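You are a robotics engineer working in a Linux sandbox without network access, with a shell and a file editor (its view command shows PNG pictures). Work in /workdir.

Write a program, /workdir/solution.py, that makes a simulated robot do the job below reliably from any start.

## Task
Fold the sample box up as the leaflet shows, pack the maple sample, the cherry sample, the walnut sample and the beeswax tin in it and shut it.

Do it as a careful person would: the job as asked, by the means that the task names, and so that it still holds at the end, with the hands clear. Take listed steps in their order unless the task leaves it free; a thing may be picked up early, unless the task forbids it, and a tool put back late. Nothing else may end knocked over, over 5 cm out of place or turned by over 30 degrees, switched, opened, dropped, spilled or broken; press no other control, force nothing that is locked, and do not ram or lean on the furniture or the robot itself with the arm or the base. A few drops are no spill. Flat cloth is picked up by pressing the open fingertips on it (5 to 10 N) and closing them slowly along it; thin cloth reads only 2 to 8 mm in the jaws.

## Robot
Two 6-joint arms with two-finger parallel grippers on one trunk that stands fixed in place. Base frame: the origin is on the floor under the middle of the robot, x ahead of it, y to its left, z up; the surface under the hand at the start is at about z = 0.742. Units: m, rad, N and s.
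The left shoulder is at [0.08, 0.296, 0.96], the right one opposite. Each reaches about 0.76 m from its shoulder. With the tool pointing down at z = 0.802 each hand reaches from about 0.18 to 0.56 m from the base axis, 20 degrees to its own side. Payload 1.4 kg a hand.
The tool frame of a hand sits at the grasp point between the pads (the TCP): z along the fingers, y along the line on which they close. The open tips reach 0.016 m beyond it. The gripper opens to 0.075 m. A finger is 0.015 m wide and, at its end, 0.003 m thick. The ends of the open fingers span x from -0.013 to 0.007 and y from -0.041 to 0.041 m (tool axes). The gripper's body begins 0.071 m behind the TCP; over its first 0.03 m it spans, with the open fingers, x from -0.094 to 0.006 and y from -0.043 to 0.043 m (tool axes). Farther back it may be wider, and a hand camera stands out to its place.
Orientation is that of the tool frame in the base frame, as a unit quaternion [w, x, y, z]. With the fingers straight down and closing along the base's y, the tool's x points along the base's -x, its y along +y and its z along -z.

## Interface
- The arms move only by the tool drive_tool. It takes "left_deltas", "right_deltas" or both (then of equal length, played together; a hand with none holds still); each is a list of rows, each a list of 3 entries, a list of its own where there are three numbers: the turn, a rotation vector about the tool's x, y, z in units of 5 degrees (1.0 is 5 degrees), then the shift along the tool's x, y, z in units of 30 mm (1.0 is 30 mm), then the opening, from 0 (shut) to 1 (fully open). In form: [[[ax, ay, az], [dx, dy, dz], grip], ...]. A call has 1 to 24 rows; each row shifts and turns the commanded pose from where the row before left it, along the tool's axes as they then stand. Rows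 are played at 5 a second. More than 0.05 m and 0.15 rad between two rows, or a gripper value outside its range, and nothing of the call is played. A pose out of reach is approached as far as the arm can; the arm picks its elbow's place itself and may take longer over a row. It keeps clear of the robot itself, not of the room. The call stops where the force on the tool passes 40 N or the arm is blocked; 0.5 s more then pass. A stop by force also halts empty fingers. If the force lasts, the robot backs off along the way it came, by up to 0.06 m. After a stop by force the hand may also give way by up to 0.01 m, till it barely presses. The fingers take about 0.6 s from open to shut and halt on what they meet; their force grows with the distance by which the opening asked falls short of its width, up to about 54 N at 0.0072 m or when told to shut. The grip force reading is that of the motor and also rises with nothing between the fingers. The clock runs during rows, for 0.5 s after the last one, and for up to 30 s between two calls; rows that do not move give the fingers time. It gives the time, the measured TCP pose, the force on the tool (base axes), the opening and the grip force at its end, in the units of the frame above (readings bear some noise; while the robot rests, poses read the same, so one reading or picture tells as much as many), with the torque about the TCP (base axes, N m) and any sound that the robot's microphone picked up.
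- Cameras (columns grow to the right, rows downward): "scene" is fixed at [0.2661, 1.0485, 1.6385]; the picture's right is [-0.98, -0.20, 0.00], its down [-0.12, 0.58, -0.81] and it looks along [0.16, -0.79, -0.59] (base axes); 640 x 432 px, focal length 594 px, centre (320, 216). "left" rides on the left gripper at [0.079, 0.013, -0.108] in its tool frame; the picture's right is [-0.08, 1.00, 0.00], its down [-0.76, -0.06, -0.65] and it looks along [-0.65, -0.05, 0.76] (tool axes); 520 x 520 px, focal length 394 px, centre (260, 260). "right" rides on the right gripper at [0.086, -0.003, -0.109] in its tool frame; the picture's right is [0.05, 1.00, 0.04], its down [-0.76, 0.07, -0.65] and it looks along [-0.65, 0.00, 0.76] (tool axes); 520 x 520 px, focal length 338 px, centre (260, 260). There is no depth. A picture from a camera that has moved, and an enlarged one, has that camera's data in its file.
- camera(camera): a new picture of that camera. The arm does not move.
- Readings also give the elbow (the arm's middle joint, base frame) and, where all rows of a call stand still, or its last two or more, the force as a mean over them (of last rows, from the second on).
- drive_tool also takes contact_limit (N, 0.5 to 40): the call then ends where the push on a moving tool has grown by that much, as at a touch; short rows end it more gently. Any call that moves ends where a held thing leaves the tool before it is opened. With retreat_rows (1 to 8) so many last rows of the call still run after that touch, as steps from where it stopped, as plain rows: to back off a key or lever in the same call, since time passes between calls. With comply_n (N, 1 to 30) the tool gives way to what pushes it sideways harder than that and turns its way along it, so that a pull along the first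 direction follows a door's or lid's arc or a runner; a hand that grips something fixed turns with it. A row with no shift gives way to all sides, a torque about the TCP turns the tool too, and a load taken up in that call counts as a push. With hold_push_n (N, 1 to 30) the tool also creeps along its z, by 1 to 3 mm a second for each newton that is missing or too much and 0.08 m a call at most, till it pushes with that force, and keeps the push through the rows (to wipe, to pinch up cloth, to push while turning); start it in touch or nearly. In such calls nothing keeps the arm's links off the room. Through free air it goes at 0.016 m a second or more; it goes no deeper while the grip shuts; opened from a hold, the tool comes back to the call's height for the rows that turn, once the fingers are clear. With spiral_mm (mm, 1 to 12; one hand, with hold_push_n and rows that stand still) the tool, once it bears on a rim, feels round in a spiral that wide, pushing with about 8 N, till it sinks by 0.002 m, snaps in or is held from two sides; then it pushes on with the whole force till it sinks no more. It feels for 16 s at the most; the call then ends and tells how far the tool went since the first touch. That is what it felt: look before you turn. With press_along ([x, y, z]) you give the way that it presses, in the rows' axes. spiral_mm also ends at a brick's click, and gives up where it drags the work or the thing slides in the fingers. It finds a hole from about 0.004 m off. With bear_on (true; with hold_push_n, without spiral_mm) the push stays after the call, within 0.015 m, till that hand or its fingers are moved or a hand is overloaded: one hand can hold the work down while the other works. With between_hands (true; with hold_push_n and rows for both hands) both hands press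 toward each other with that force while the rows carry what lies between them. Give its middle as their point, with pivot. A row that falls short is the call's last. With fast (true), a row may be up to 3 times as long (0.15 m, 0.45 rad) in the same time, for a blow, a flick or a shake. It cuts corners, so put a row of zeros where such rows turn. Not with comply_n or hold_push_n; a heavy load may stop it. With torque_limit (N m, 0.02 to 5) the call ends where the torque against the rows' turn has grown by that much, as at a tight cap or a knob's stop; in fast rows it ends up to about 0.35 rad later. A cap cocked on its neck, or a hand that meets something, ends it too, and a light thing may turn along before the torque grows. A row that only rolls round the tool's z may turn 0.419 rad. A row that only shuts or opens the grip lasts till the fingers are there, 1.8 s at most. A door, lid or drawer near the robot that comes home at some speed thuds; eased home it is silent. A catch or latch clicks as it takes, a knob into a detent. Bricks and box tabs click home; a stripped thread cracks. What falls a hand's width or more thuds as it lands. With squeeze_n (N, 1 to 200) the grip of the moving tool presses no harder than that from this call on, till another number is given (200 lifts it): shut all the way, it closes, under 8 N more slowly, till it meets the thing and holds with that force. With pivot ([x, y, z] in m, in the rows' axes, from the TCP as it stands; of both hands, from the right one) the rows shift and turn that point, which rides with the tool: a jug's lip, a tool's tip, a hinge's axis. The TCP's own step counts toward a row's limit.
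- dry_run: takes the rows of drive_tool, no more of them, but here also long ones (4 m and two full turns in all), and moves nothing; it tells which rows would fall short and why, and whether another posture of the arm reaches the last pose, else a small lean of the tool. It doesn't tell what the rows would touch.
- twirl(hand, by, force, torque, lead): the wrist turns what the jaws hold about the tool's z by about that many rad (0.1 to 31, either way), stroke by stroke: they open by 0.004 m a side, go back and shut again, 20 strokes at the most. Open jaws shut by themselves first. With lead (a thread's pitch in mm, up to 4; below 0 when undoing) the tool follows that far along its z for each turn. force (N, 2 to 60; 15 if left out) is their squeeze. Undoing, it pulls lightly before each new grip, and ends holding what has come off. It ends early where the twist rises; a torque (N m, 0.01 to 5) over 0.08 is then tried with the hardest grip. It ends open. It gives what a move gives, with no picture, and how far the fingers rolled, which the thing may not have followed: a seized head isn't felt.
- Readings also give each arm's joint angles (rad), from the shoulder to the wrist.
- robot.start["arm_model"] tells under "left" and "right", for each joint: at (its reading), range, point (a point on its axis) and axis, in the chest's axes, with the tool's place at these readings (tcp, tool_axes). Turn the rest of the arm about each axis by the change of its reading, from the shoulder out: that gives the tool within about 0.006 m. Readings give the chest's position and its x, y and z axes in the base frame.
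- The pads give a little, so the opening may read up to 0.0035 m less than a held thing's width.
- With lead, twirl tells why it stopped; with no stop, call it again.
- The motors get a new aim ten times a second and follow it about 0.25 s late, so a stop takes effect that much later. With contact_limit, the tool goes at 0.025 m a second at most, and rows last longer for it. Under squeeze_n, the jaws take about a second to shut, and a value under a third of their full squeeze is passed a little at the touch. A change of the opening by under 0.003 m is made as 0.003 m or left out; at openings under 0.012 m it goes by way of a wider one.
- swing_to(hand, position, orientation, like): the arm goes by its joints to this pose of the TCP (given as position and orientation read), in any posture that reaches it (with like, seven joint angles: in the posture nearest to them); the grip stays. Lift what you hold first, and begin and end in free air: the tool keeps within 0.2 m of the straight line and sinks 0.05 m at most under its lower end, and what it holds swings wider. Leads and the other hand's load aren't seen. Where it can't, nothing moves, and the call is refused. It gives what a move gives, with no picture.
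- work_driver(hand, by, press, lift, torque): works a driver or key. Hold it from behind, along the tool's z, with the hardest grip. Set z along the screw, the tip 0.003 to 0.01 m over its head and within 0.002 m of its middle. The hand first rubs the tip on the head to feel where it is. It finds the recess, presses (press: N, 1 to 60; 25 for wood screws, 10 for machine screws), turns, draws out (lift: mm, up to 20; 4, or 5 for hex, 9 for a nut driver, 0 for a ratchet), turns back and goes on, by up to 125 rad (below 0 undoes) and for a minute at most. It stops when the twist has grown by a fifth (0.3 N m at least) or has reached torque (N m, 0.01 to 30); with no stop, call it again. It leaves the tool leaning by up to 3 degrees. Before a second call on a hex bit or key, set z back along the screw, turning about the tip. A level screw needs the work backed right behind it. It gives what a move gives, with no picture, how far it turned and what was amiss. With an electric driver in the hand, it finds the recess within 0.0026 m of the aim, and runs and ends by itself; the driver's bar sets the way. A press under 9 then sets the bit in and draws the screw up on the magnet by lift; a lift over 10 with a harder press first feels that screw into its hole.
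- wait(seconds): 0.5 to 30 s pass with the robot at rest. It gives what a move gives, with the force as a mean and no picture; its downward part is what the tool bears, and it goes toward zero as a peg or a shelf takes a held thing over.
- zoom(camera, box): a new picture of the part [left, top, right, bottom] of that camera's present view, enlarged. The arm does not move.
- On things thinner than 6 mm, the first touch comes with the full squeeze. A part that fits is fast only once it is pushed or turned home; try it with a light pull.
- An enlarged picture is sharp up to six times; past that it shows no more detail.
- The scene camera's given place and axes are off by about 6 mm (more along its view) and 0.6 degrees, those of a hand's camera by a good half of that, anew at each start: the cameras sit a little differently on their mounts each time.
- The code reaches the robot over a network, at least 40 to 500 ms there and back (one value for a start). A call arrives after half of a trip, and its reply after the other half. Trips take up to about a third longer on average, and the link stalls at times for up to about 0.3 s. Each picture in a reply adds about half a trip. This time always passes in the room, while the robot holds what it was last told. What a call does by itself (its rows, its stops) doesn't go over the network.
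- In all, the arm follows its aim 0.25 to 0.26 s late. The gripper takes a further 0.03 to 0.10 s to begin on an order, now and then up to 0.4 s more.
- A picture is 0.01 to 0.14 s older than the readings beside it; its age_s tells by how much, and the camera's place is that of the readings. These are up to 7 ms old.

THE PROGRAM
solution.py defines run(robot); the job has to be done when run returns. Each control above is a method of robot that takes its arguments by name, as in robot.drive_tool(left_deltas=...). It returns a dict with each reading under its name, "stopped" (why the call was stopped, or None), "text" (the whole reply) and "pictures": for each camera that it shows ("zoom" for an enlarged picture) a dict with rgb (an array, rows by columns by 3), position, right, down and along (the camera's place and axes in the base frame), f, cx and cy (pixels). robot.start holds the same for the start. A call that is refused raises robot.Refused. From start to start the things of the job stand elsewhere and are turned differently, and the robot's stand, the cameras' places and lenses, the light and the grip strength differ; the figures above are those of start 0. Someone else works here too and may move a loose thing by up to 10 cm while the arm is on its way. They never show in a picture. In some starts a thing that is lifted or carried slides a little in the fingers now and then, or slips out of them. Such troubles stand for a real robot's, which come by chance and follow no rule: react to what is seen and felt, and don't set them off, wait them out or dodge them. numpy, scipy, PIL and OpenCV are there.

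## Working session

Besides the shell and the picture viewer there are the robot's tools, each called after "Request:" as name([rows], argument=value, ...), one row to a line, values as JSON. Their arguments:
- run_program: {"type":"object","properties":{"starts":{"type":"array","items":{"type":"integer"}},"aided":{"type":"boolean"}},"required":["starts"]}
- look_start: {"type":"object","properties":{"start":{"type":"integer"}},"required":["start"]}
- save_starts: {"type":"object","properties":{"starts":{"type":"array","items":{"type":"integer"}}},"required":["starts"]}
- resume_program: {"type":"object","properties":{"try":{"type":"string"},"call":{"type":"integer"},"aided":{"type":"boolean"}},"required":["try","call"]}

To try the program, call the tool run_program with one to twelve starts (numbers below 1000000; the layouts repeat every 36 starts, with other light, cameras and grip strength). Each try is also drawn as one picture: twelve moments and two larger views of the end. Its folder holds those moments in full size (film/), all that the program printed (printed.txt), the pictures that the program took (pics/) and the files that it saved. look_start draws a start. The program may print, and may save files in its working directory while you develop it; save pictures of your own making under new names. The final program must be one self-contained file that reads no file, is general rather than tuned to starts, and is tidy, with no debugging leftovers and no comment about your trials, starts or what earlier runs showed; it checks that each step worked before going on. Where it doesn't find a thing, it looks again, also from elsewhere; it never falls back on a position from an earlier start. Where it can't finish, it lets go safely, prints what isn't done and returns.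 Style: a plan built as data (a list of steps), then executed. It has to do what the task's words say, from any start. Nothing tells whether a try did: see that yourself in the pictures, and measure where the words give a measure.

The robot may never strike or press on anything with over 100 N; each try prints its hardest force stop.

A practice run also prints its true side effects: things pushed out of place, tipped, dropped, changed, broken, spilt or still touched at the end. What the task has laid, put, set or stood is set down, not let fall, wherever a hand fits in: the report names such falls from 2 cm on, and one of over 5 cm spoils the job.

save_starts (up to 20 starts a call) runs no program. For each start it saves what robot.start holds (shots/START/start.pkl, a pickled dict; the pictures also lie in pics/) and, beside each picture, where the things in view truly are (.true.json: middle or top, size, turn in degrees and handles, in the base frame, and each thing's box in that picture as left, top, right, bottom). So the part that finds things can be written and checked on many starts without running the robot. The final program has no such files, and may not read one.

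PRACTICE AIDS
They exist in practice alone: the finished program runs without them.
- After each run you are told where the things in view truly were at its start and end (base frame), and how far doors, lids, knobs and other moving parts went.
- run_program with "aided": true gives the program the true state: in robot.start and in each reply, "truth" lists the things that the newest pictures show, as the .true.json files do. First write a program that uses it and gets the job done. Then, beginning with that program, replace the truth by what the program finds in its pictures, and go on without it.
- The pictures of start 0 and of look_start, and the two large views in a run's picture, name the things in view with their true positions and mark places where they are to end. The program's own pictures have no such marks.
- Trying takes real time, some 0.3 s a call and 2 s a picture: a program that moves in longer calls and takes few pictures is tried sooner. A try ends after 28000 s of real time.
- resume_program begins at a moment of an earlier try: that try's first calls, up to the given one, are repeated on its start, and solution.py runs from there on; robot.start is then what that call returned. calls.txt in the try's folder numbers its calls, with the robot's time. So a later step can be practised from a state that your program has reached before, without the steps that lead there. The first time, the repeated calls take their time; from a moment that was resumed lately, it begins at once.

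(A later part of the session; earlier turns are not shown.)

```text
truly, at the start (base frame, m): sample box middle [0.484, 0.225, 0.734], turned 144.0 degrees; maple sample middle [0.347, 0.43, 0.742], turned -136.0 degrees; sample box inside top [0.483, 0.224, 0.736], turned 144.0 degrees; cherry sample middle [0.612, 0.532, 0.742], turned -171.0 degrees; walnut sample middle [0.709, 0.421, 0.742], turned 30.0 degrees; beeswax tin middle [0.542, -0.229, 0.743], turned -176.0 degrees; sample box lid flap middle [0.304, -0.023, 0.734], turned to 0.0 degrees (shut 90.0, open 0.0); sample box lid middle [0.361, 0.056, 0.734], turned to 0.0 degrees (shut 90.0, open 0.0); sample box right lid wing middle [0.269, 0.119, 0.734], turned to 0.0 degrees (shut 90.0, open 0.0); sample box right back ear middle [0.323, 0.211, 0.734], turned to 0.0 degrees (shut 90.0, open 0.0); sample box left lid wing middle [0.449, -0.012, 0.734], turned to 0.0 degrees (shut 90.0, open 0.0); sample box right side middle [0.385, 0.297, 0.734], turned to 0.0 degrees (shut 90.0, open 0.0); sample box back wall middle [0.421, 0.138, 0.734], turned to -0.0 degrees (shut 90.0, open 0.0); sample box right front ear middle [0.449, 0.384, 0.734], turned to -0.0 degrees (shut 90.0, open 0.0); sample box left back ear middle [0.52, 0.067, 0.734], turned to 0.0 degrees (shut 90.0, open 0.0); sample box front wall middle [0.547, 0.312, 0.734], turned to -0.0 degrees (shut 90.0, open 0.0)
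truly, at the end (base frame, m): sample box middle [0.401, 0.0, 0.734], turned -179.0 degrees; maple sample middle [0.371, 0.042, 0.745], turned -179.0 degrees; sample box right back ear middle [0.334, -0.08, 0.76], turned to 89.5 degrees (shut 90.0, open 0.0); sample box wall top middle [0.4, 0.078, 0.786], turned to 84.0 degrees (shut 90.0, open 0.0); sample box back wall middle [0.402, -0.083, 0.76], turned to 87.6 degrees (shut 90.0, open 0.0); sample box front wall middle [0.4, 0.081, 0.76], turned to 89.5 degrees (shut 90.0, open 0.0); sample box inner wall middle [0.4, 0.074, 0.761], turned to 95.3 degrees (shut 90.0, open 0.0); sample box lid flap middle [0.4, 0.07, 0.761], turned to 86.0 degrees (shut 90.0, open 0.0); sample box right lid wing middle [0.309, -0.006, 0.764], turned to 90.9 degrees (shut 90.0, open 0.0); sample box right side middle [0.305, -0.001, 0.76], turned to 89.9 degrees (shut 90.0, open 0.0); sample box lid middle [0.401, -0.007, 0.784], turned to 93.5 degrees (shut 90.0, open 0.0)
truly, parts that move: sample box lid flap turns from 90 (shut) to 0 (open) degrees: 0 at the start, 0 to 93.3 on the way, 86 at the end; sample box lid turns from 90 (shut) to 0 (open) degrees: 0 at the start, -2.7 to 93.5 on the way, 93.5 at the end; sample box right lid wing turns from 90 (shut) to 0 (open) degrees: 0 at the start, 0 to 172 on the way, 90.9 at the end; sample box right back ear turns from 90 (shut) to 0 (open) degrees: 0 at the start, -46.1 to 166.6 on the way, 89.5 at the end; sample box left lid wing turns from 90 (shut) to 0 (open) degrees: 0 at the start, 0 to 172 on the way, 93.6 at the end; sample box right side turns from 90 (shut) to 0 (open) degrees: 0 at the start, 0 to 151.3 on the way, 89.9 at the end; sample box back wall turns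 from 90 (shut) to 0 (open) degrees: -0 at the start, -9 to 90.5 on the way, 87.6 at the end; sample box right front ear turns from 90 (shut) to 0 (open) degrees: -0 at the start, -38.7 to 170.7 on the way, 89.6 at the end
The box is folded, packed and shut.

start 116: the program ran to its end; ended at 1426 s after 743 calls; force stops 0; side effects: none; picture: runs/137_start116/film.png
truly, at the start (base frame, m): sample box middle [0.418, -0.047, 0.739], turned 19.0 degrees; maple sample middle [0.675, 0.319, 0.747], turned -23.0 degrees; sample box inside top [0.417, -0.045, 0.741], turned 19.0 degrees; cherry sample middle [0.384, 0.386, 0.747], turned -160.0 degrees; walnut sample middle [0.517, 0.43, 0.747], turned -91.0 degrees; beeswax tin middle [0.421, -0.41, 0.748], turned -24.0 degrees; sample box left side middle [0.302, -0.086, 0.739], turned to 0.0 degrees (shut 90.0, open 0.0); sample box left front ear middle [0.336, -0.187, 0.739], turned to -0.0 degrees (shut 90.0, open 0.0); sample box left back ear middle [0.268, 0.016, 0.739], turned to 0.0 degrees (shut 90.0, open 0.0); sample box front wall middle [0.452, -0.148, 0.739], turned to -0.0 degrees (shut 90.0, open 0.0); sample box wall top middle [0.461, -0.176, 0.739], turned to -0.0 degrees (shut 90.0, open 0.0); sample box back wall middle [0.383, 0.055, 0.739], turned to -0.0 degrees (shut 90.0, open 0.0); sample box inner wall middle [0.47, -0.203, 0.739], turned to -0.0 degrees (shut 90.0, open 0.0); sample box lid flap middle [0.32, 0.244, 0.739], turned to 0.0 degrees (shut 90.0, open 0.0); sample box lid middle [0.351, 0.152, 0.739], turned to -0.0 degrees (shut 90.0, open 0.0); sample box right side middle [0.534, -0.008, 0.739], turned to 0.0 degrees (shut 90.0, open 0.0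)
truly, at the end (base frame, m): sample box middle [0.394, 0.007, 0.739], turned -1.0 degrees; maple sample middle [0.364, -0.033, 0.75], turned 0.0 degrees; sample box inside top [0.394, 0.009, 0.741], turned -1.0 degrees; cherry sample middle [0.366, 0.009, 0.75], turned 180.0 degrees; walnut sample middle [0.395, 0.062, 0.75], turned -1.0 degrees; beeswax tin middle [0.446, -0.007, 0.751], turned 95.0 degrees; sample box left back ear middle [0.328, 0.087, 0.765], turned to 89.5 degrees (shut 90.0, open 0.0); sample box wall top middle [0.393, -0.071, 0.791], turned to 84.4 degrees (shut 90.0, open 0.0); sample box back wall middle [0.396, 0.09, 0.765], turned to 87.7 degrees (shut 90.0, open 0.0); sample box front wall middle [0.393, -0.074, 0.765], turned to 89.5 degrees (shut 90.0, open 0.0); sample box inner wall middle [0.393, -0.067, 0.766], turned to 95.1 degrees (shut 90.0, open 0.0); sample box lid flap middle [0.393, -0.063, 0.763], turned to 84.6 degrees (shut 90.0, open 0.0); sample box left lid wing middle [0.303, 0.014, 0.767], turned to 93.2 degrees (shut 90.0, open 0.0); sample box left side middle [0.298, 0.009, 0.765], turned to 90.7 degrees (shut 90.0, open 0.0); sample box right back ear middle [0.463, 0.085, 0.764], turned to 89.5 degrees (shut 90.0, open 0.0); sample box lid middle [0.394, 0.015, 0.787], turned to 94.8 degrees (shut 90.0, open 0.0)
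truly, parts that move: sample box left side turns from 90 (shut) to 0 (open) degrees: 0 at the start, 0 to 152.7 on the way, 90.7 at the end; sample box left front ear turns from 90 (shut) to 0 (open) degrees: -0 at the start, -48.4 to 169.1 on the way, 89.6 at the end; sample box left back ear turns from 90 (shut) to 0 (open) degrees: 0 at the start, -49.5 to 167 on the way, 89.5 at the end; sample box front wall turns from 90 (shut) to 0 (open) degrees: -0 at the start, -0.7 to 90.6 on the way, 89.5 at the end; sample box wall top turns from 90 (shut) to 0 (open) degrees: -0 at the start, -0 to 98.4 on the way, 84.4 at the end; sample box back wall turns from 90 (shut) to 0 (open) degrees: -0 at the start, -13 to 90.5 on the way, 87.7 at the end; sample box inner wall turns from 90 (shut) to 0 (open) degrees: -0 at the start, -0 to 110.1 on the way, 95.1 at the end; sample box lid flap turns from 90 (shut) to 0 (open) degrees: 0 at the start, 0 to 88.7 on the way, 84.6 at the end
Trouble at the step 'fold up the near side': the near side doesn't come off the table.
The box is folded, packed and shut.

start 118: the program ran to its end; ended at 1453 s after 715 calls; force stops 0; side effects: none; picture: runs/137_start118/film.png
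truly, at the start (base frame, m): sample box middle [0.428, -0.24, 0.737], turned -13.0 degrees; maple sample middle [0.432, 0.352, 0.745], turned 124.0 degrees; sample box inside top [0.429, -0.238, 0.738], turned -13.0 degrees; cherry sample middle [0.62, 0.118, 0.745], turned -46.0 degrees; walnut sample middle [0.314, 0.134, 0.745], turned 146.0 degrees; beeswax tin middle [0.551, -0.453, 0.745], turned -85.0 degrees; sample box left side middle [0.309, -0.213, 0.737], turned to 0.0 degrees (shut 90.0, open 0.0); sample box left back ear middle [0.333, -0.109, 0.737], turned to 0.0 degrees (shut 90.0, open 0.0); sample box left front ear middle [0.286, -0.318, 0.737], turned to -0.0 degrees (shut 90.0, open 0.0); sample box back wall middle [0.452, -0.135, 0.737], turned to -0.0 degrees (shut 90.0, open 0.0); sample box front wall middle [0.405, -0.345, 0.737], turned to -0.0 degrees (shut 90.0, open 0.0); sample box wall top middle [0.398, -0.373, 0.737], turned to -0.0 degrees (shut 90.0, open 0.0); sample box inner wall middle [0.392, -0.4, 0.737], turned to -0.0 degrees (shut 90.0, open 0.0); sample box left lid wing middle [0.367, -0.008, 0.737], turned to 0.0 degrees (shut 90.0, open 0.0); sample box right side middle [0.548, -0.267, 0.737], turned to 0.0 degrees (shut 90.0, open 0.0); sample box lid middle [0.475, -0.036, 0.737], turned to 0.0 degrees (shut 90.0, open 0.0)
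truly, at the end (base frame, m): sample box middle [0.392, 0.011, 0.737], turned -1.0 degrees; maple sample middle [0.359, -0.028, 0.748], turned -180.0 degrees; sample box inside top [0.392, 0.013, 0.738], turned -1.0 degrees; cherry sample middle [0.359, 0.009, 0.748], turned 0.0 degrees; walnut sample middle [0.391, 0.064, 0.748], turned 180.0 degrees; beeswax tin middle [0.438, -0.004, 0.748], turned -26.0 degrees; sample box left back ear middle [0.325, 0.091, 0.762], turned to 89.5 degrees (shut 90.0, open 0.0); sample box back wall middle [0.393, 0.094, 0.763], turned to 87.7 degrees (shut 90.0, open 0.0); sample box wall top middle [0.39, -0.067, 0.789], turned to 79.5 degrees (shut 90.0, open 0.0); sample box front wall middle [0.39, -0.071, 0.763], turned to 89.5 degrees (shut 90.0, open 0.0); sample box inner wall middle [0.39, -0.064, 0.764], turned to 99.6 degrees (shut 90.0, open 0.0); sample box left lid wing middle [0.301, 0.017, 0.765], turned to 92.1 degrees (shut 90.0, open 0.0); sample box lid flap middle [0.39, -0.059, 0.76], turned to 85.0 degrees (shut 90.0, open 0.0); sample box left side middle [0.295, 0.013, 0.763], turned to 90.2 degrees (shut 90.0, open 0.0); sample box right back ear middle [0.46, 0.088, 0.762], turned to 89.5 degrees (shut 90.0, open 0.0); sample box lid middle [0.392, 0.018, 0.785], turned to 94.8 degrees (shut 90.0, open 0.0)
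truly, parts that move: sample box left side turns from 90 (shut) to 0 (open) degrees: 0 at the start, 0 to 152 on the way, 90.2 at the end; sample box left back ear turns from 90 (shut) to 0 (open) degrees: 0 at the start, -48.4 to 169.1 on the way, 89.5 at the end; sample box left front ear turns from 90 (shut) to 0 (open) degrees: -0 at the start, -42.9 to 169.4 on the way, 89.6 at the end; sample box back wall turns from 90 (shut) to 0 (open) degrees: -0 at the start, -11.9 to 90.5 on the way, 87.7 at the end; sample box front wall turns from 90 (shut) to 0 (open) degrees: -0 at the start, -1.1 to 90.5 on the way, 89.5 at the end; sample box wall top turns from 90 (shut) to 0 (open) degrees: -0 at the start, -0 to 98.4 on the way, 79.5 at the end; sample box inner wall turns from 90 (shut) to 0 (open) degrees: -0 at the start, -0 to 109 on the way, 99.6 at the end; sample box left lid wing turns from 90 (shut) to 0 (open) degrees: 0 at the start, 0 to 172 on the way, 92.1 at the end
The box is folded, packed and shut.

start 119: the program ran to its end; ended at 1358 s after 723 calls; force stops 0; side effects: none; picture: runs/137_start119/film.png
truly, at the start (base frame, m): sample box middle [0.358, 0.007, 0.744], turned 160.0 degrees; maple sample middle [0.379, 0.332, 0.751], turned 29.0 degrees; sample box inside top [0.358, 0.005, 0.745], turned 160.0 degrees; cherry sample middle [0.528, 0.405, 0.751], turned 75.0 degrees; walnut sample middle [0.606, 0.215, 0.751], turned 156.0 degrees; beeswax tin middle [0.282, -0.451, 0.752], turned -85.0 degrees; sample box back wall middle [0.321, -0.094, 0.744], turned to -0.0 degrees (shut 90.0, open 0.0); sample box inner wall middle [0.416, 0.161, 0.744], turned to -0.0 degrees (shut 90.0, open 0.0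); sample box lid middle [0.286, -0.189, 0.744], turned to -0.0 degrees (shut 90.0, open 0.0); sample box wall top middle [0.406, 0.134, 0.744], turned to -0.0 degrees (shut 90.0, open 0.0); sample box right front ear middle [0.281, 0.15, 0.744], turned to -0.0 degrees (shut 90.0, open 0.0); sample box left back ear middle [0.436, -0.136, 0.744], turned to 0.0 degrees (shut 90.0, open 0.0); sample box front wall middle [0.396, 0.107, 0.744], turned to -0.0 degrees (shut 90.0, open 0.0); sample box right back ear middle [0.207, -0.051, 0.744], turned to 0.0 degrees (shut 90.0, open 0.0); sample box left lid wing middle [0.389, -0.231, 0.744], turned to 0.0 degrees (shut 90.0, open 0.0); sample box right lid wing middle [0.18, -0.154, 0.744], turned to 0.0 degrees (shut 90.0, open 0.0)
truly, at the end (base frame, m): sample box middle [0.401, -0.014, 0.744], turned -178.0 degrees; sample box right back ear middle [0.335, -0.094, 0.769], turned to 89.5 degrees (shut 90.0, open 0.0); sample box back wall middle [0.403, -0.096, 0.769], turned to 87.7 degrees (shut 90.0, open 0.0); sample box right lid wing middle [0.309, -0.021, 0.771], turned to 90.7 degrees (shut 90.0, open 0.0); sample box wall top middle [0.399, 0.065, 0.795], turned to 78.6 degrees (shut 90.0, open 0.0); sample box right side middle [0.304, -0.016, 0.769], turned to 89.7 degrees (shut 90.0, open 0.0); sample box front wall middle [0.399, 0.068, 0.769], turned to 89.6 degrees (shut 90.0, open 0.0); sample box inner wall middle [0.399, 0.061, 0.771], turned to 100.6 degrees (shut 90.0, open 0.0); sample box lid flap middle [0.399, 0.056, 0.767], turned to 84.8 degrees (shut 90.0, open 0.0); sample box lid middle [0.401, -0.021, 0.791], turned to 94.8 degrees (shut 90.0, open 0.0)
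truly, parts that move: sample box back wall turns from 90 (shut) to 0 (open) degrees: -0 at the start, -8.6 to 90.5 on the way, 87.7 at the end; sample box inner wall turns from 90 (shut) to 0 (open) degrees: -0 at the start, -0 to 109.3 on the way, 100.6 at the end; sample box lid turns from 90 (shut) to 0 (open) degrees: -0 at the start, -2.2 to 94.8 on the way, 94.8 at the end; sample box wall top turns from 90 (shut) to 0 (open) degrees: -0 at the start, -0 to 98.4 on the way, 78.6 at the end; sample box right front ear turns from 90 (shut) to 0 (open) degrees: -0 at the start, -40.9 to 171.7 on the way, 89.6 at the end; sample box left back ear turns from 90 (shut) to 0 (open) degrees: 0 at the start, -29.1 to 166.4 on the way, 89.5 at the end; sample box front wall turns from 90 (shut) to 0 (open) degrees: -0 at the start, -0.1 to 90.6 on the way, 89.6 at the end; sample box right back ear turns from 90 (shut) to 0 (open) degrees: 0 at the start, -48.7 to 167.1 on the way, 89.5 at the end
The box is folded, packed and shut.

start 120: the program ran to its end; ended at 1612 s after 724 calls; force stops 1, the hardest at 40 N; side effects: none; picture: runs/137_start120/film.png
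truly, at the start (base frame, m): sample box middle [0.47, 0.077, 0.736], turned -169.0 degrees; maple sample middle [0.347, 0.424, 0.743], turned 20.0 degrees; sample box inside top [0.47, 0.075, 0.737], turned -169.0 degrees; cherry sample middle [0.718, 0.369, 0.743], turned -112.0 degrees; walnut sample middle [0.46, 0.465, 0.743], turned 63.0 degrees; beeswax tin middle [0.41, -0.308, 0.743], turned -160.0 degrees; sample box inner wall middle [0.439, 0.238, 0.736], turned to -0.0 degrees (shut 90.0, open 0.0); sample box wall top middle [0.444, 0.21, 0.736], turned to -0.0 degrees (shut 90.0, open 0.0); sample box right front ear middle [0.33, 0.159, 0.736], turned to -0.0 degrees (shut 90.0, open 0.0); sample box front wall middle [0.45, 0.182, 0.736], turned to -0.0 degrees (shut 90.0, open 0.0); sample box lid flap middle [0.528, -0.225, 0.736], turned to 0.0 degrees (shut 90.0, open 0.0); sample box right lid wing middle [0.4, -0.153, 0.736], turned to 0.0 degrees (shut 90.0, open 0.0); sample box left front ear middle [0.57, 0.205, 0.736], turned to -0.0 degrees (shut 90.0, open 0.0); sample box lid middle [0.509, -0.129, 0.736], turned to 0.0 degrees (shut 90.0, open 0.0); sample box right side middle [0.35, 0.054, 0.736], turned to 0.0 degrees (shut 90.0, open 0.0); sample box right back ear middle [0.37, -0.051, 0.736], turned to 0.0 degrees (shut 90.0, open 0.0)
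truly, at the end (base frame, m): sample box inside top [0.393, 0.008, 0.737], turned -179.0 degrees; sample box wall top middle [0.391, 0.088, 0.787], turned to 82.7 degrees (shut 90.0, open 0.0); sample box front wall middle [0.391, 0.091, 0.761], turned to 89.5 degrees (shut 90.0, open 0.0); sample box inner wall middle [0.391, 0.084, 0.763], turned to 96.4 degrees (shut 90.0, open 0.0); sample box back wall middle [0.395, -0.073, 0.761], turned to 87.7 degrees (shut 90.0, open 0.0); sample box lid flap middle [0.391, 0.079, 0.759], turned to 85.0 degrees (shut 90.0, open 0.0); sample box right lid wing middle [0.302, 0.002, 0.764], turned to 91.5 degrees (shut 90.0, open 0.0); sample box right side middle [0.297, 0.007, 0.761], turned to 90.2 degrees (shut 90.0, open 0.0)
truly, parts that move: sample box inner wall turns from 90 (shut) to 0 (open) degrees: -0 at the start, -0 to 105.6 on the way, 96.4 at the end; sample box wall top turns from 90 (shut) to 0 (open) degrees: -0 at the start, -0 to 98.5 on the way, 82.7 at the end; sample box right front ear turns from 90 (shut) to 0 (open) degrees: -0 at the start, -38.1 to 169.1 on the way, 89.6 at the end; sample box front wall turns from 90 (shut) to 0 (open) degrees: -0 at the start, -0 to 90.6 on the way, 89.5 at the end; sample box lid flap turns from 90 (shut) to 0 (open) degrees: 0 at the start, 0 to 100.4 on the way, 85 at the end; sample box right lid wing turns from 90 (shut) to 0 (open) degrees: 0 at the start, 0 to 172 on the way, 91.5 at the end; sample box left front ear turns from 90 (shut) to 0 (open) degrees: -0 at the start, -36.1 to 167.5 on the way, 89.6 at the end; sample box lid turns from 90 (shut) to 0 (open) degrees: 0 at the start, -3.8 to 94.8 on the way, 94.8 at the end
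Trouble at the step 'pack the maple sample': an arm was stopped on its way.
The box is folded, packed and shut.

start 121: the program ran to its end; ended at 1512 s after 736 calls; force stops 1, the hardest at 40 N; side effects: none; picture: runs/137_start121/film.png
truly, at the start (base frame, m): sample box middle [0.386, 0.07, 0.74], turned -169.0 degrees; maple sample middle [0.331, 0.426, 0.748], turned 90.0 degrees; sample box inside top [0.386, 0.068, 0.742], turned -169.0 degrees; cherry sample middle [0.544, 0.328, 0.748], turned 69.0 degrees; walnut sample middle [0.403, 0.304, 0.748], turned -4.0 degrees; beeswax tin middle [0.62, -0.409, 0.748], turned 121.0 degrees; sample box right back ear middle [0.287, -0.058, 0.74], turned to 0.0 degrees (shut 90.0, open 0.0); sample box right side middle [0.266, 0.046, 0.74], turned to 0.0 degrees (shut 90.0, open 0.0); sample box back wall middle [0.407, -0.035, 0.74], turned to -0.0 degrees (shut 90.0, open 0.0); sample box right lid wing middle [0.318, -0.16, 0.74], turned to 0.0 degrees (shut 90.0, open 0.0); sample box inner wall middle [0.354, 0.231, 0.74], turned to -0.0 degrees (shut 90.0, open 0.0); sample box wall top middle [0.36, 0.204, 0.74], turned to -0.0 degrees (shut 90.0, open 0.0); sample box right front ear middle [0.245, 0.152, 0.74], turned to -0.0 degrees (shut 90.0, open 0.0); sample box front wall middle [0.365, 0.175, 0.74], turned to -0.0 degrees (shut 90.0, open 0.0); sample box lid middle [0.427, -0.135, 0.74], turned to 0.0 degrees (shut 90.0, open 0.0); sample box left front ear middle [0.485, 0.199, 0.74], turned to -0.0 degrees (shut 90.0, open 0.0)
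truly, at the end (base frame, m): sample box middle [0.382, 0.001, 0.74], turned -179.0 degrees; sample box right back ear middle [0.316, -0.08, 0.766], turned to 89.5 degrees (shut 90.0, open 0.0); sample box right front ear middle [0.313, 0.077, 0.766], turned to 89.6 degrees (shut 90.0, open 0.0); sample box wall top middle [0.38, 0.079, 0.792], turned to 85.6 degrees (shut 90.0, open 0.0); sample box back wall middle [0.384, -0.082, 0.766], turned to 87.7 degrees (shut 90.0, open 0.0); sample box front wall middle [0.38, 0.082, 0.766], turned to 89.5 degrees (shut 90.0, open 0.0); sample box inner wall middle [0.38, 0.075, 0.767], turned to 94.1 degrees (shut 90.0, open 0.0); sample box lid flap middle [0.381, 0.071, 0.764], turned to 84.4 degrees (shut 90.0, open 0.0); sample box right lid wing middle [0.291, -0.006, 0.768], turned to 92.3 degrees (shut 90.0, open 0.0); sample box right side middle [0.286, -0.002, 0.766], turned to 90.2 degrees (shut 90.0, open 0.0); sample box lid middle [0.382, -0.006, 0.788], turned to 94.8 degrees (shut 90.0, open 0.0)
truly, parts that move: sample box right back ear turns from 90 (shut) to 0 (open) degrees: 0 at the start, -45.2 to 167.9 on the way, 89.5 at the end; sample box right side turns from 90 (shut) to 0 (open) degrees: 0 at the start, 0 to 151 on the way, 90.2 at the end; sample box back wall turns from 90 (shut) to 0 (open) degrees: -0 at the start, -12.1 to 90.5 on the way, 87.7 at the end; sample box right lid wing turns from 90 (shut) to 0 (open) degrees: 0 at the start, -0.1 to 172 on the way, 92.3 at the end; sample box inner wall turns from 90 (shut) to 0 (open) degrees: -0 at the start, -0 to 107.9 on the way, 94.1 at the end; sample box wall top turns from 90 (shut) to 0 (open) degrees: -0 at the start, -0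 to 98.4 on the way, 85.6 at the end; sample box right front ear turns from 90 (shut) to 0 (open) degrees: -0 at the start, -37.1 to 168.7 on the way, 89.6 at the end; sample box front wall turns from 90 (shut) to 0 (open) degrees: -0 at the start, -2.5 to 90.6 on the way, 89.5 at the end
Trouble at the step 'start the wall top's crease': an arm was stopped on its way.
The box is folded, packed and shut.
```

```bash
cd /workdir; for d in runs/137_start*; do echo "== $d"; cat $d/printed.txt | cut -c1-200; done
```

```text
== runs/137_start109
Trouble at the step 'fold up the far side': the far side stays flat.
The box is folded, packed and shut.
== runs/137_start110
Trouble at the step 'set the things to pack aside': the maple sample isn't found.
Trouble at the step 'set the things to pack aside': the maple sample isn't found.
Trouble at the step 'set the things to pack aside': the maple sample isn't found.
Trouble at the step 'set the things to pack aside': the maple sample isn't found.
Trouble at the step 'set the things to pack aside': the maple sample isn't found.
Not done: set the things to pack aside; bring the blank within reach; measure the arms against the blank; fold up the near side; fold up the far side; start the front ears' creases; start the wall top
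== runs/137_start111
The box is folded, packed and shut.
== runs/137_start112
Trouble at the step 'pack the beeswax tin': the beeswax tin doesn't go down to its place.
The box is folded, packed and shut.
== runs/137_start113
The box is folded, packed and shut.
== runs/137_start114
The box is folded, packed and shut.
== runs/137_start115
The box is folded, packed and shut.
== runs/137_start116
Trouble at the step 'fold up the near side': the near side doesn't come off the table.
The box is folded, packed and shut.
== runs/137_start118
The box is folded, packed and shut.
== runs/137_start119
The box is folded, packed and shut.
== runs/137_start120
Trouble at the step 'pack the maple sample': an arm was stopped on its way.
The box is folded, packed and shut.
== runs/137_start121
Trouble at the step 'start the wall top's crease': an arm was stopped on its way.
The box is folded, packed and shut.
```

```bash
cd /workdir; ls runs | tail -15; ls runs/137_start110; cat runs/137_start110/printed.txt | tail -30; cmp solution.py final_136.py && echo same
```

```text
136_start92
136_start95
136_start99
137_start109
137_start110
137_start111
137_start112
137_start113
137_start114
137_start115
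137_start116
137_start118
137_start119
137_start120
137_start121
calls.txt
film
film.png
pics
printed.txt
solution.py
Trouble at the step 'set the things to pack aside': the maple sample isn't found.
Trouble at the step 'set the things to pack aside': the maple sample isn't found.
Trouble at the step 'set the things to pack aside': the maple sample isn't found.
Trouble at the step 'set the things to pack aside': the maple sample isn't found.
Trouble at the step 'set the things to pack aside': the maple sample isn't found.
Not done: set the things to pack aside; bring the blank within reach; measure the arms against the blank; fold up the near side; fold up the far side; start the front ears' creases; start the wall top's crease; turn in the front ears; roll the front wall over the ears and lock it; turn in the back ears; start the flap's crease; start the near wing's crease; start the far wing's crease; fold up the back wall; fold in the wings and the flap; lift the lid off the table; pack the maple sample; pack the cherry sample; pack the walnut sample; pack the beeswax tin; shut the lid.
same
```

View /workdir/runs/137_start110/film.png

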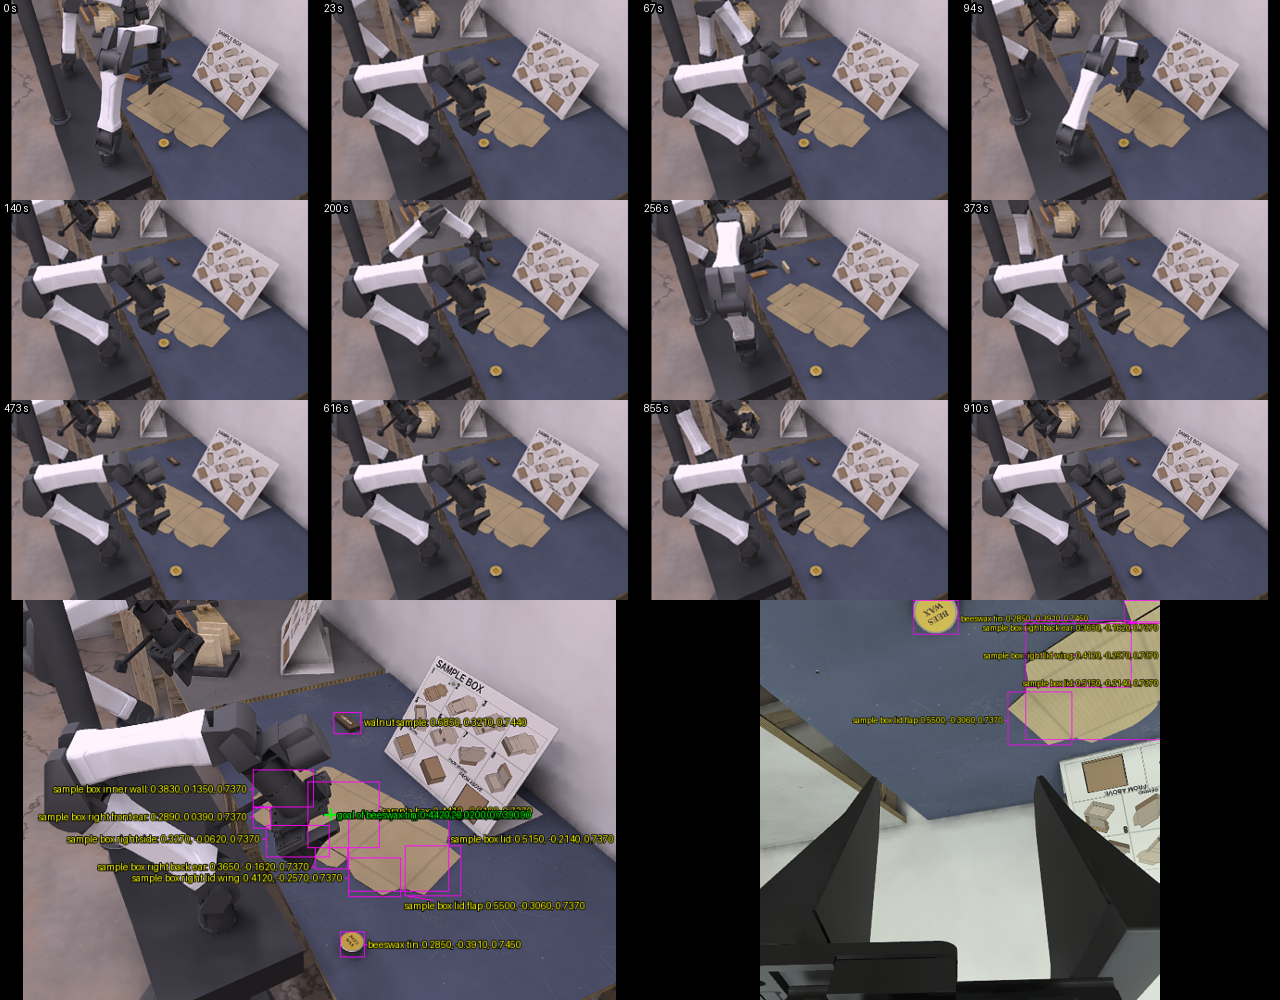

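```bash
cd /workdir; cut -c1-220 runs/137_start110/calls.txt | head -150; ls runs/137_start110/pics | wc -l
```

```text
1 2.3 s drive_tool
2 5.1 s drive_tool
3 10.6 s drive_tool
4 12.2 s drive_tool
5 12.4 s camera
6 14.8 s drive_tool
7 15.0 s camera
8 17.5 s drive_tool
9 17.7 s camera
10 19.7 s drive_tool
11 19.9 s camera
12 22.4 s drive_tool
13 22.6 s camera
14 26.9 s drive_tool
15 32.4 s drive_tool
16 34.0 s drive_tool
17 34.2 s camera
18 36.6 s drive_tool
19 36.8 s camera
20 39.2 s drive_tool
21 39.5 s camera
22 41.5 s drive_tool
23 41.8 s camera
24 44.2 s drive_tool
25 44.5 s camera
26 48.8 s drive_tool
27 49.0 s zoom
28 54.4 s drive_tool
29 54.6 s camera
30 56.4 s drive_tool
31 56.7 s camera
32 62.0 s drive_tool
33 62.2 s camera
34 67.2 s drive_tool
35 67.4 s camera
36 71.0 s drive_tool
37 71.3 s camera
38 77.3 s drive_tool
39 79.5 s drive_tool
40 79.7 s camera
41 83.1 s drive_tool
42 83.5 s camera
43 89.1 s drive_tool
44 92.3 s drive_tool
45 92.5 s camera
46 94.3 s drive_tool
47 94.5 s camera
48 98.7 s drive_tool
49 98.9 s camera
50 101.8 s drive_tool
51 102.0 s camera
52 105.0 s drive_tool
53 105.2 s camera
54 111.1 s drive_tool
55 112.4 s drive_tool
56 112.7 s camera
57 116.1 s drive_tool
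58 116.3 s camera
59 120.3 s drive_tool
60 139.6 s drive_tool
61 142.8 s drive_tool
62 143.0 s camera
63 145.1 s drive_tool
64 148.4 s drive_tool
65 149.7 s drive_tool
66 151.6 s drive_tool
67 152.7 s drive_tool
68 155.0 s drive_tool
69 158.4 s drive_tool
70 162.6 s drive_tool
71 164.3 s drive_tool
72 167.5 s drive_tool
73 167.8 s camera
74 170.1 s drive_tool
75 173.2 s drive_tool
76 174.6 s drive_tool
77 177.1 s drive_tool
78 178.0 s drive_tool
79 180.3 s drive_tool
80 183.6 s drive_tool
81 186.2 s drive_tool
82 189.8 s drive_tool
83 190.0 s camera
84 192.4 s drive_tool
85 193.3 s drive_tool
86 194.2 s drive_tool
87 195.2 s drive_tool
88 199.9 s drive_tool
89 201.5 s drive_tool
90 203.2 s drive_tool
91 204.6 s drive_tool
92 204.9 s camera
93 211.2 s drive_tool
94 211.4 s camera
95 218.1 s drive_tool
96 218.5 s camera
97 218.8 s zoom
98 223.9 s drive_tool
99 224.2 s camera
100 226.6 s drive_tool
101 226.8 s camera
102 229.3 s drive_tool
103 229.5 s camera
104 231.5 s drive_tool
105 231.8 s camera
106 234.2 s drive_tool
107 234.6 s camera
108 238.9 s drive_tool
109 239.2 s zoom
110 250.7 s drive_tool
111 256.2 s drive_tool
112 257.6 s drive_tool
113 257.8 s camera
114 260.2 s drive_tool
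115 260.4 s camera
116 262.8 s drive_tool
117 263.1 s camera
118 265.1 s drive_tool
119 265.3 s camera
120 267.8 s drive_tool
121 268.0 s camera
122 272.3 s drive_tool
123 272.5 s zoom
124 283.3 s drive_tool
125 283.5 s camera
126 286.0 s drive_tool
127 286.2 s camera
128 288.6 s drive_tool
129 288.9 s camera
130 290.9 s drive_tool
131 291.1 s camera
132 293.5 s drive_tool
133 293.8 s camera
134 297.0 s drive_tool
135 302.0 s drive_tool
136 302.3 s camera
137 304.7 s drive_tool
138 304.9 s camera
139 307.4 s drive_tool
140 307.6 s camera
141 309.6 s drive_tool
142 309.8 s camera
143 312.2 s drive_tool
144 312.4 s camera
145 315.7 s drive_tool
146 315.9 s zoom
147 331.4 s drive_tool
148 332.3 s drive_tool
149 334.1 s drive_tool
150 335.0 s drive_tool
348
```

```bash
cd /workdir; ls runs/137_start110/pics | grep png | head -50 | tr '\n' ' '; ls runs/137_start110/film; cat src/pack.py
```

```text
000_left.png 000_right.png 000_scene.png 007_left.png 009_left.png 012_left.png 014_left.png 016_left.png 022_right.png 024_right.png 027_right.png 029_right.png 031_right.png 034_zoom.png 037_left.png 039_left.png 042_left.png 045_left.png 047_left.png 051_left.png 054_left.png 058_right.png 061_right.png 063_right.png 066_right.png 068_right.png 072_right.png 074_right.png 080_right.png 094_left.png 106_left.png 116_left.png 119_left.png 121_left.png 122_zoom.png 125_left.png 127_left.png 129_left.png 131_left.png 133_left.png 136_zoom.png 141_right.png 143_right.png 145_right.png 147_right.png 149_right.png 152_zoom.png 154_left.png 156_left.png 159_left.png 00_0s.png
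01_23s.png
02_67s.png
03_94s.png
04_140s.png
05_200s.png
06_256s.png
07_373s.png
08_473s.png
09_616s.png
10_855s.png
11_910s.png

    # ------------------------------------------------------------ handling the things to pack

    def workplace(self, station):
        """The pose of the box at a station."""
        (frontward, least, from_rim, lidwards), near = STATIONS[station], self.carton.near
        ahead = next(x for x in np.arange(least, 1, CELL) if x > 0.522 or from_rim < self.tabletop.from_rim[
            tuple(cells(np.array([(x, near * (frontward - lidward)) for lidward in lidwards])).T)].min())
        ahead -= np.clip(0.165 - self.tabletop.from_leaflet[tuple(cells(vec(ahead, near * frontward)))], 0, 0.014)
        return pose(turn(EZ, 90 + 90 * near), (ahead, near * (frontward - max(0, ahead - 0.49)), self.carton.place[2, 3]))

    def hand_for(self, name):
        return HANDS[int(self.items[name].place[1, 3] < 0)]

    def update_items(self, views, within=0.15):
        """Moves the known things to where these pictures show them; tells which were seen."""
        def unlike(pair):
            return self.items[pair[0]].unlike(pair[1])

        matched = {}
        for name, item in sorted(itertools.product(self.items, self.items_in(views)), key=unlike):
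            if (name not in matched and name not in self.packed and item not in matched.values() and item.distance(self.items[name]) < within
                    and item.is_round == self.items[name].is_round and unlike((name, item)) < 0.7):
                print('    seen', name, (item.place[:2, 3] - self.items[name].place[:2, 3]) * 1000, '%.2f' % unlike((name, item)), item.size[0] * 1000 // 1) #D
                matched[name], self.items[name].place = item, item.place
        return list(matched)

    def sights(self, name, view):
        """Whether a picture shows a thing near its last place, on the table or on the card. Notes where."""
        known = self.items[name]
        if name in self.update_items([view]):
            return True
        for x, y in itertools.product((0, -0.035, 0.035), repeat=2):
            seen = Item(known.is_round, pose(None, (x, y, 0)) @ known.place)
            seen.fit(view)
            if seen.quality > 0.87 and all(seen.distance(other) > 0.035 for other in self.items.values() if other is not known):
                print('    on card', name, x, y, seen.quality) #D
                known.place = seen.place
                return True
        return False

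    def find_item(self, name):
        """Looks for a thing from above its last place, then all over the table."""
        hand, point = self.hand_for(name), self.items[name].place[:3, 3]
        self.viewpoint(hand, point, self.rig.arms[hand].chain.points[0] - point)
        if self.sights(name, self.rig.look(hand)):
            return
        with contextlib.suppress(Failure):
            self.inspect(hand)
        for hands, jitter in (([hand], 0), ([other_hand(hand)], 0), (HANDS, 0.25)):
            if name in self.update_items(self.overview(hands, jitter), 2):
                return
        raise Failure(f"the {name} isn't found")

    def plan_carry(self, hand, name, places):
        """Picks one of the places (cost, pose) and a grasp, as the tool's pose in the thing's frame, that suits it."""
        item, options = self.items[name], []
        neighbours = [other.block() for other in self.items.values() if other is not item]
        for heading, lean in itertools.product(range(0, 360, 30 if item.is_round else 180), range(-50, 31, 10)):
            R = turn(EZ, heading) @ tool_axes(-EZ, EX) @ turn(EY, lean)
            grasp = tip_at(R, (0.005 + 0.005 * abs(R[2, 0])) * EZ)
            taking = [item.place @ grasp @ STAND_OFF, item.place @ grasp, raised(item.place @ grasp, 0.04)]
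            tips = np.column_stack([apply(taking[1], [TIP + side * (item.size[1] / 2 + 0.01) * EY for side in (1, -1)]), [0.003] * 2])
            crowding = max(0, 0.004 - min(block.clearance(tips) for block in neighbours)) * 1e4
            if self.postures(hand, taking):
                for cost, place in places:
                    place = place @ pose(turn(EZ, -heading))
                    options.append(Option(cost + abs(lean) / 2 + crowding, taking + [raised(place @ grasp, 0.07), place @ grasp], (grasp, place)))
        option = self.choose(hand, options, item.size[1], but=[*self.items, *ROLLED, "near back ear", "far back ear"])
        return option.postures, *option.detail

    def take(self, name, places):
        """Picks a thing up and carries it to above one of the places. Gives the hand and that place."""
        item, rig = self.items[name], self.rig
        for _ in range(5):
            hand, expected = self.hand_for(name), item.place
            self.park(other_hand(hand))
            try:
                postures, grasp, place = self.plan_carry(hand, name, places)
            except Failure:
                self.draw_out(hand, name)
                continue
            self.set_gap(hand, 0.075)
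            self.travel(hand, postures[0])
            if not self.sights(name, rig.look(hand)):
                self.find_item(name)
            item.place = min((item.place @ pose(turn(EZ, angle)) for angle in range(0, 360, 1 if item.is_round else 180)),
                             key=lambda turned: abs(difference(expected, turned)[5]))
            if np.linalg.norm(difference(expected, item.place) * (1, 1, 0, 0, 0, 0.1)) > 0.025:
                continue
            self.travel(hand, postures[0])
            if self.lift(hand, name, grasp, 0.022):
                self.travel(hand, postures[3])
                return hand, place
        raise Failure(f"the {name} can't be picked up")

    def lift(self, hand, name, grasp, spare):
        """Grips a thing, from jaws that are wider by so much, and raises it. Tells whether it has come along."""
        item, rig, T = self.items[name], self.rig, self.items[name].place @ grasp
        rig.move({hand: [Goal(raised(T, 0.03), opening=item.size[1] + spare), Goal(T)]}, speed=0.08)
        self.settle(hand, Goal(T), 0.002)
        rig.move({hand: Goal(rig.aim(hand), opening=0)}, rest=5, squeeze_n=22)
        grasp = inverse(item.place) @ rig.tool(hand)
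        rig.move({hand: Goal(raised(T, 0.04))}, speed=0.08)
        print('    took', name, 'gap %.1f' % (rig.gap(hand) * 1000), apply(grasp, TIP) * 1000) #D
        if self.grips(hand, name):
            item.size = item.size * rig.gap(hand) / item.size[1]
            self.carried, self.grasp = name, pose(None, EY * -apply(grasp, TIP)) @ grasp
            rig.arms[hand].held = item.balls(inverse(self.grasp))
        return self.grips(hand, name)

    def grips(self, hand, name):
        return abs(self.rig.gap(hand) - self.items[name].size[1]) < 0.008

    def put(self, hand, place, spare=0.018, aside=0 * EZ):
        """Lowers the held thing onto a place, from so far aside, opens the jaws by so much and rises. Tells whether it was held to the end."""
        rig, name, T = self.rig, self.carried, place @ self.grasp
        above = Goal(pose(None, 0.06 * EZ + aside) @ T)
        with contextlib.suppress(Halt):
            rig.move({hand: above}, speed=0.08)
            self.settle(hand, above)
            T = pose(None, -0.0615 * EZ - aside) @ rig.aim(hand)
            if self.grips(hand, name):
                rig.move({hand: [Goal(raised(T, 0.02)), Goal(T, rows=3)]}, speed=0.05)
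        s1(self, hand, tag='put') #D
        held = self.grips(hand, name)
        if held and rig.tool(hand)[2, 3] > T[2, 3] + 0.01:
            raise Failure(f"the {name} doesn't go down to its place")
        down, up = (pose(None, -0.5 * aside) @ end for end in (rig.aim(hand), raised(T, 0.07)))
        rig.move({hand: [Goal(down, opening=self.items[name].size[1] + spare), Goal(down, rows=5), Goal(up)]}, speed=0.06, squeeze_n=200)
        self.items[name].place, self.carried, rig.arms[hand].held = place, None, np.zeros((0, 4))
        return held

    def draw_out(self, hand, name):
        """Drags a thing that lies too far off or too cramped for a grasp to a better place, with the fingertips on its top."""
        item, rig, pulls = self.items[name], self.rig, []
        home = (rig.arms[hand].chain.points[0] - item.place[:3, 3]) * (1, 1, 0)
        spot = apply(item.place, item.size * (0.25 * (item.place[:3, 0] @ unit(home)) * (np.linalg.norm(home) > 0.45), 0, 1))
        for aside, length in itertools.product(range(0, 360, 15), (0.06, 0.1, 0.14)):
            pull = turn(EZ, aside) @ unit(home) * length
            track = [item.balls(pose(None, pull * share - 0.008 * EZ) @ item.place) for share in (0.33, 0.67, 1)]
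            room = min(thing.clearance(np.vstack(track)) for thing in self.low_things([name])[1:] + [self.tabletop])
            palm = np.array([[*(item.place[:3, 3] + pull + 0.09 * EZ), 0.08]])
            cramped = max(0, -min(block.clearance(palm) for block in self.carton.blocks()))
            if self.tabletop.room(track[-1]) > 0.02:
                pulls.append((abs(np.linalg.norm(home - pull) - 0.45) + 10 * max(0, 0.012 - room) + 3 * cramped, aside, length, pull))
        options = [Option(1000 * cost + more, [tip_at(R, spot + way) for way in (0.03 * EZ, 0, pull, pull + 0.05 * EZ)], pull)
                   for cost, *_, pull in sorted(pulls)[:8] for more, R in self.leanings(hand, spot, 60)]
        option = self.choose(hand, options, but=[name])
        self.approach(hand, option, 0)
        (_, first, last, above), pull = option.poses, option.detail
        force = 3 * unit(pull) - 7 * EZ
        rig.move({hand: [Goal(first), Goal(first, -7 * EZ, TIP), Goal(first, force, TIP), Goal(last, force, TIP), Goal(last), Goal(above)]}, speed=0.05)
        print('    dragged', name, pull * 1000) #D
        item.place = pose(None, pull) @ item.place
        self.find_item(name)

    def clear_bench(self):
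        """Sets the things to pack down within easy reach and out of the way of the folding."""
        places = [*map(self.workplace, STATIONS)]
        needed = [Block(place, (-0.06, -0.24, -1), (0.06, 0.38, 1)) for place in places[1:]]
        places += [blend(self.carton.place, places[0], share) for share in (0.15, 0.4, 0.7)]
        needed += [Block(place, (-u, front, -1), (u, back, 1)) for place in places
                   for u, front, back in ((0.16, -0.16, 0.28), (0.11, -0.21, 0.345))]

        def homeward(name, point):
            return (self.rig.arms[self.hand_for(name)].chain.points[0] - point) * (1, 1, 0)

        def reach(name, point):
            return np.linalg.norm(homeward(name, point))

        def in_the_way(name, place, margin):
            return min(block.clearance(self.items[name].balls(place)) for block in needed) < margin

        def free_spots(name, heading, margin):
            item, others, spots = self.items[name], self.low_things([name])[1:], []
            for point in GROUND[42::3, ::2].reshape(-1, 3) + self.table * EZ:
                place = pose(turn(EZ, heading), point)
                if (0.22 < reach(name, point) < 0.54 and self.tabletop.room(item.corners(place)) > 0.008 + margin
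                        and not in_the_way(name, place, margin)
                        and min(thing.clearance(item.balls(place)) for thing in others) > 0.016 + margin):
                    spots.append((100 * (abs(point[1]) + abs(point[0] - 0.33)), place))
            return [(cost, place @ pose(turn(EZ, angle))) for cost, place in sorted(spots, key=lambda spot: spot[0])[:100:10]
                    for angle in range(0, 360, 90 if item.is_round else 180)]

        lanes = [pose(tool_axes(EZ, homeward(name, item.place[:3, 3])), item.place[:3, 3])
                 for name, item in self.items.items() if reach(name, item.place[:3, 3]) > 0.54]
        needed += [Block(lane, (0, -0.04, -1), (0.13, 0.04, 1)) for lane in lanes]
        tended = set()
        for _ in range(8):
            names = [name for name, item in self.items.items() if in_the_way(name, item.place, -0.02 * (name in tended))
                     or reach(name, item.place[:3, 3]) > 0.48 and name not in tended]
            if not names:
                return
            name = min(names, key=lambda name: reach(name, self.items[name].place[:3, 3]))
            spots = free_spots(name, 0, 0.012) or sum((free_spots(name, heading, 0) for heading in (0, 45, 90, 135)), [])
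            if spots:
                self.put(*self.take(name, spots))
                print('  staged', name, self.items[name].place[:2, 3] * 1000) #D
            tended.add(name)
        raise Failure("the things to pack stay in the way")

    def berth(self, name):
        """Where a thing goes in the box: the samples in a row from the front, the tin beside them, all clear of the wings."""
        (length, width, _), across = 1000 * self.items[SAMPLES[0]].size, 1000 * self.items[TIN].size[0]
        end = 88 - (176 - length - across) / 3
        lidwards = dict(zip(SAMPLES, (-54 + width / 2, -45 + 1.5 * width, 73.5 - width / 2 - 0.4 * max(0, 43 - width))))
        spot = (across / 2 - end, -15) if name == TIN else (0 if name == SAMPLES[2] else end - length / 2, lidwards[name])
        return pose(self.carton.place[:3, :3], self.carton.at(*spot, 1.5))

    def pack(self, name):
        """Sets a thing down in the open box."""
        carton, item = self.carton, self.items[name]
        if name in self.packed:
            return
        self.free_hands()
        before = carton.place
        hand, place = self.take(name, [(0, self.berth(name) @ pose(turn(EZ, angle))) for angle in (0, 180)])
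        self.recheck(hand)
        place, past_ears = carton.place @ inverse(before) @ place, carton.way(0, -0.006 * (name == SAMPLES[2]), 0)
        for again in (True, True, False):
            held, seen = self.put(hand, place, 0.0036, past_ears), copy.copy(item)
            self.rig.robot.tag = 'packed' #D
            seen.fit(self.rig.look(hand))
            print('    sights', name, 'q %.2f' % seen.quality, mm(self, seen.place[:3, 3])[:2], difference(place, seen.place)[[0, 1, 5]] * (1000, 1000, 57.3)) #D
            self.rig.robot.tag = ''; items_truth(self) #D
            if seen.quality < 0.66 and not held:
                raise Failure(f"the {name} has slipped out of the fingers")
            if not again or seen.quality < 0.8 or seen.distance(item) < 0.007:
                break
            item.place = seen.place
            if not self.lift(hand, name, self.grasp, 0.008):
                break
        self.packed.add(name)

    def close_ranks(self):
        """Pushes the first two samples together toward the front wall, leaving a slot for the flap."""
        rig, carton, width = self.rig, self.carton, 1000 * self.items[SAMPLES[0]].size[1]
        hand, nearer = min(HANDS, key=lambda hand: abs(rig.tool(hand)[1, 3])), carton.measure(self.berth(SAMPLES[0])[:3, 3])[0]
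        first, last = 2 * width - 34, 2 * width - 58.5 + 0.9 * (43 - width)
        option = self.choose(hand, [Option(cost, [tip_at(R, carton.at(nearer, *spot)) for spot in ((first, 70), (first, 9), (last, 9))])
                                    for cost, R in Crease(carton, "back wall").straddles()])
        self.approach(hand, option, 0)
        moved = self.recheck(hand)
        above, behind, ahead = (moved @ T for T in option.poses)
        rig.move({hand: [Goal(raised(behind, 0.02)), Goal(behind)]}, speed=0.06)
        pushing = Goal(ahead, carton.way(0, -0.4, 0), TIP)
        rig.move({hand: pushing}, speed=0.03, rest=1)
        self.settle(hand, pushing)
        s1(self, hand, tag='pushed') #D
        reached = carton.measure(apply(rig.tool(hand), TIP))[1]
        rig.move({hand: [Goal(behind), Goal(above)]}, speed=0.06)
        peek(self, hand, 'packed'); items_truth(self) #D
        if reached > last + 4:
            raise Failure("the samples don't close up")
```

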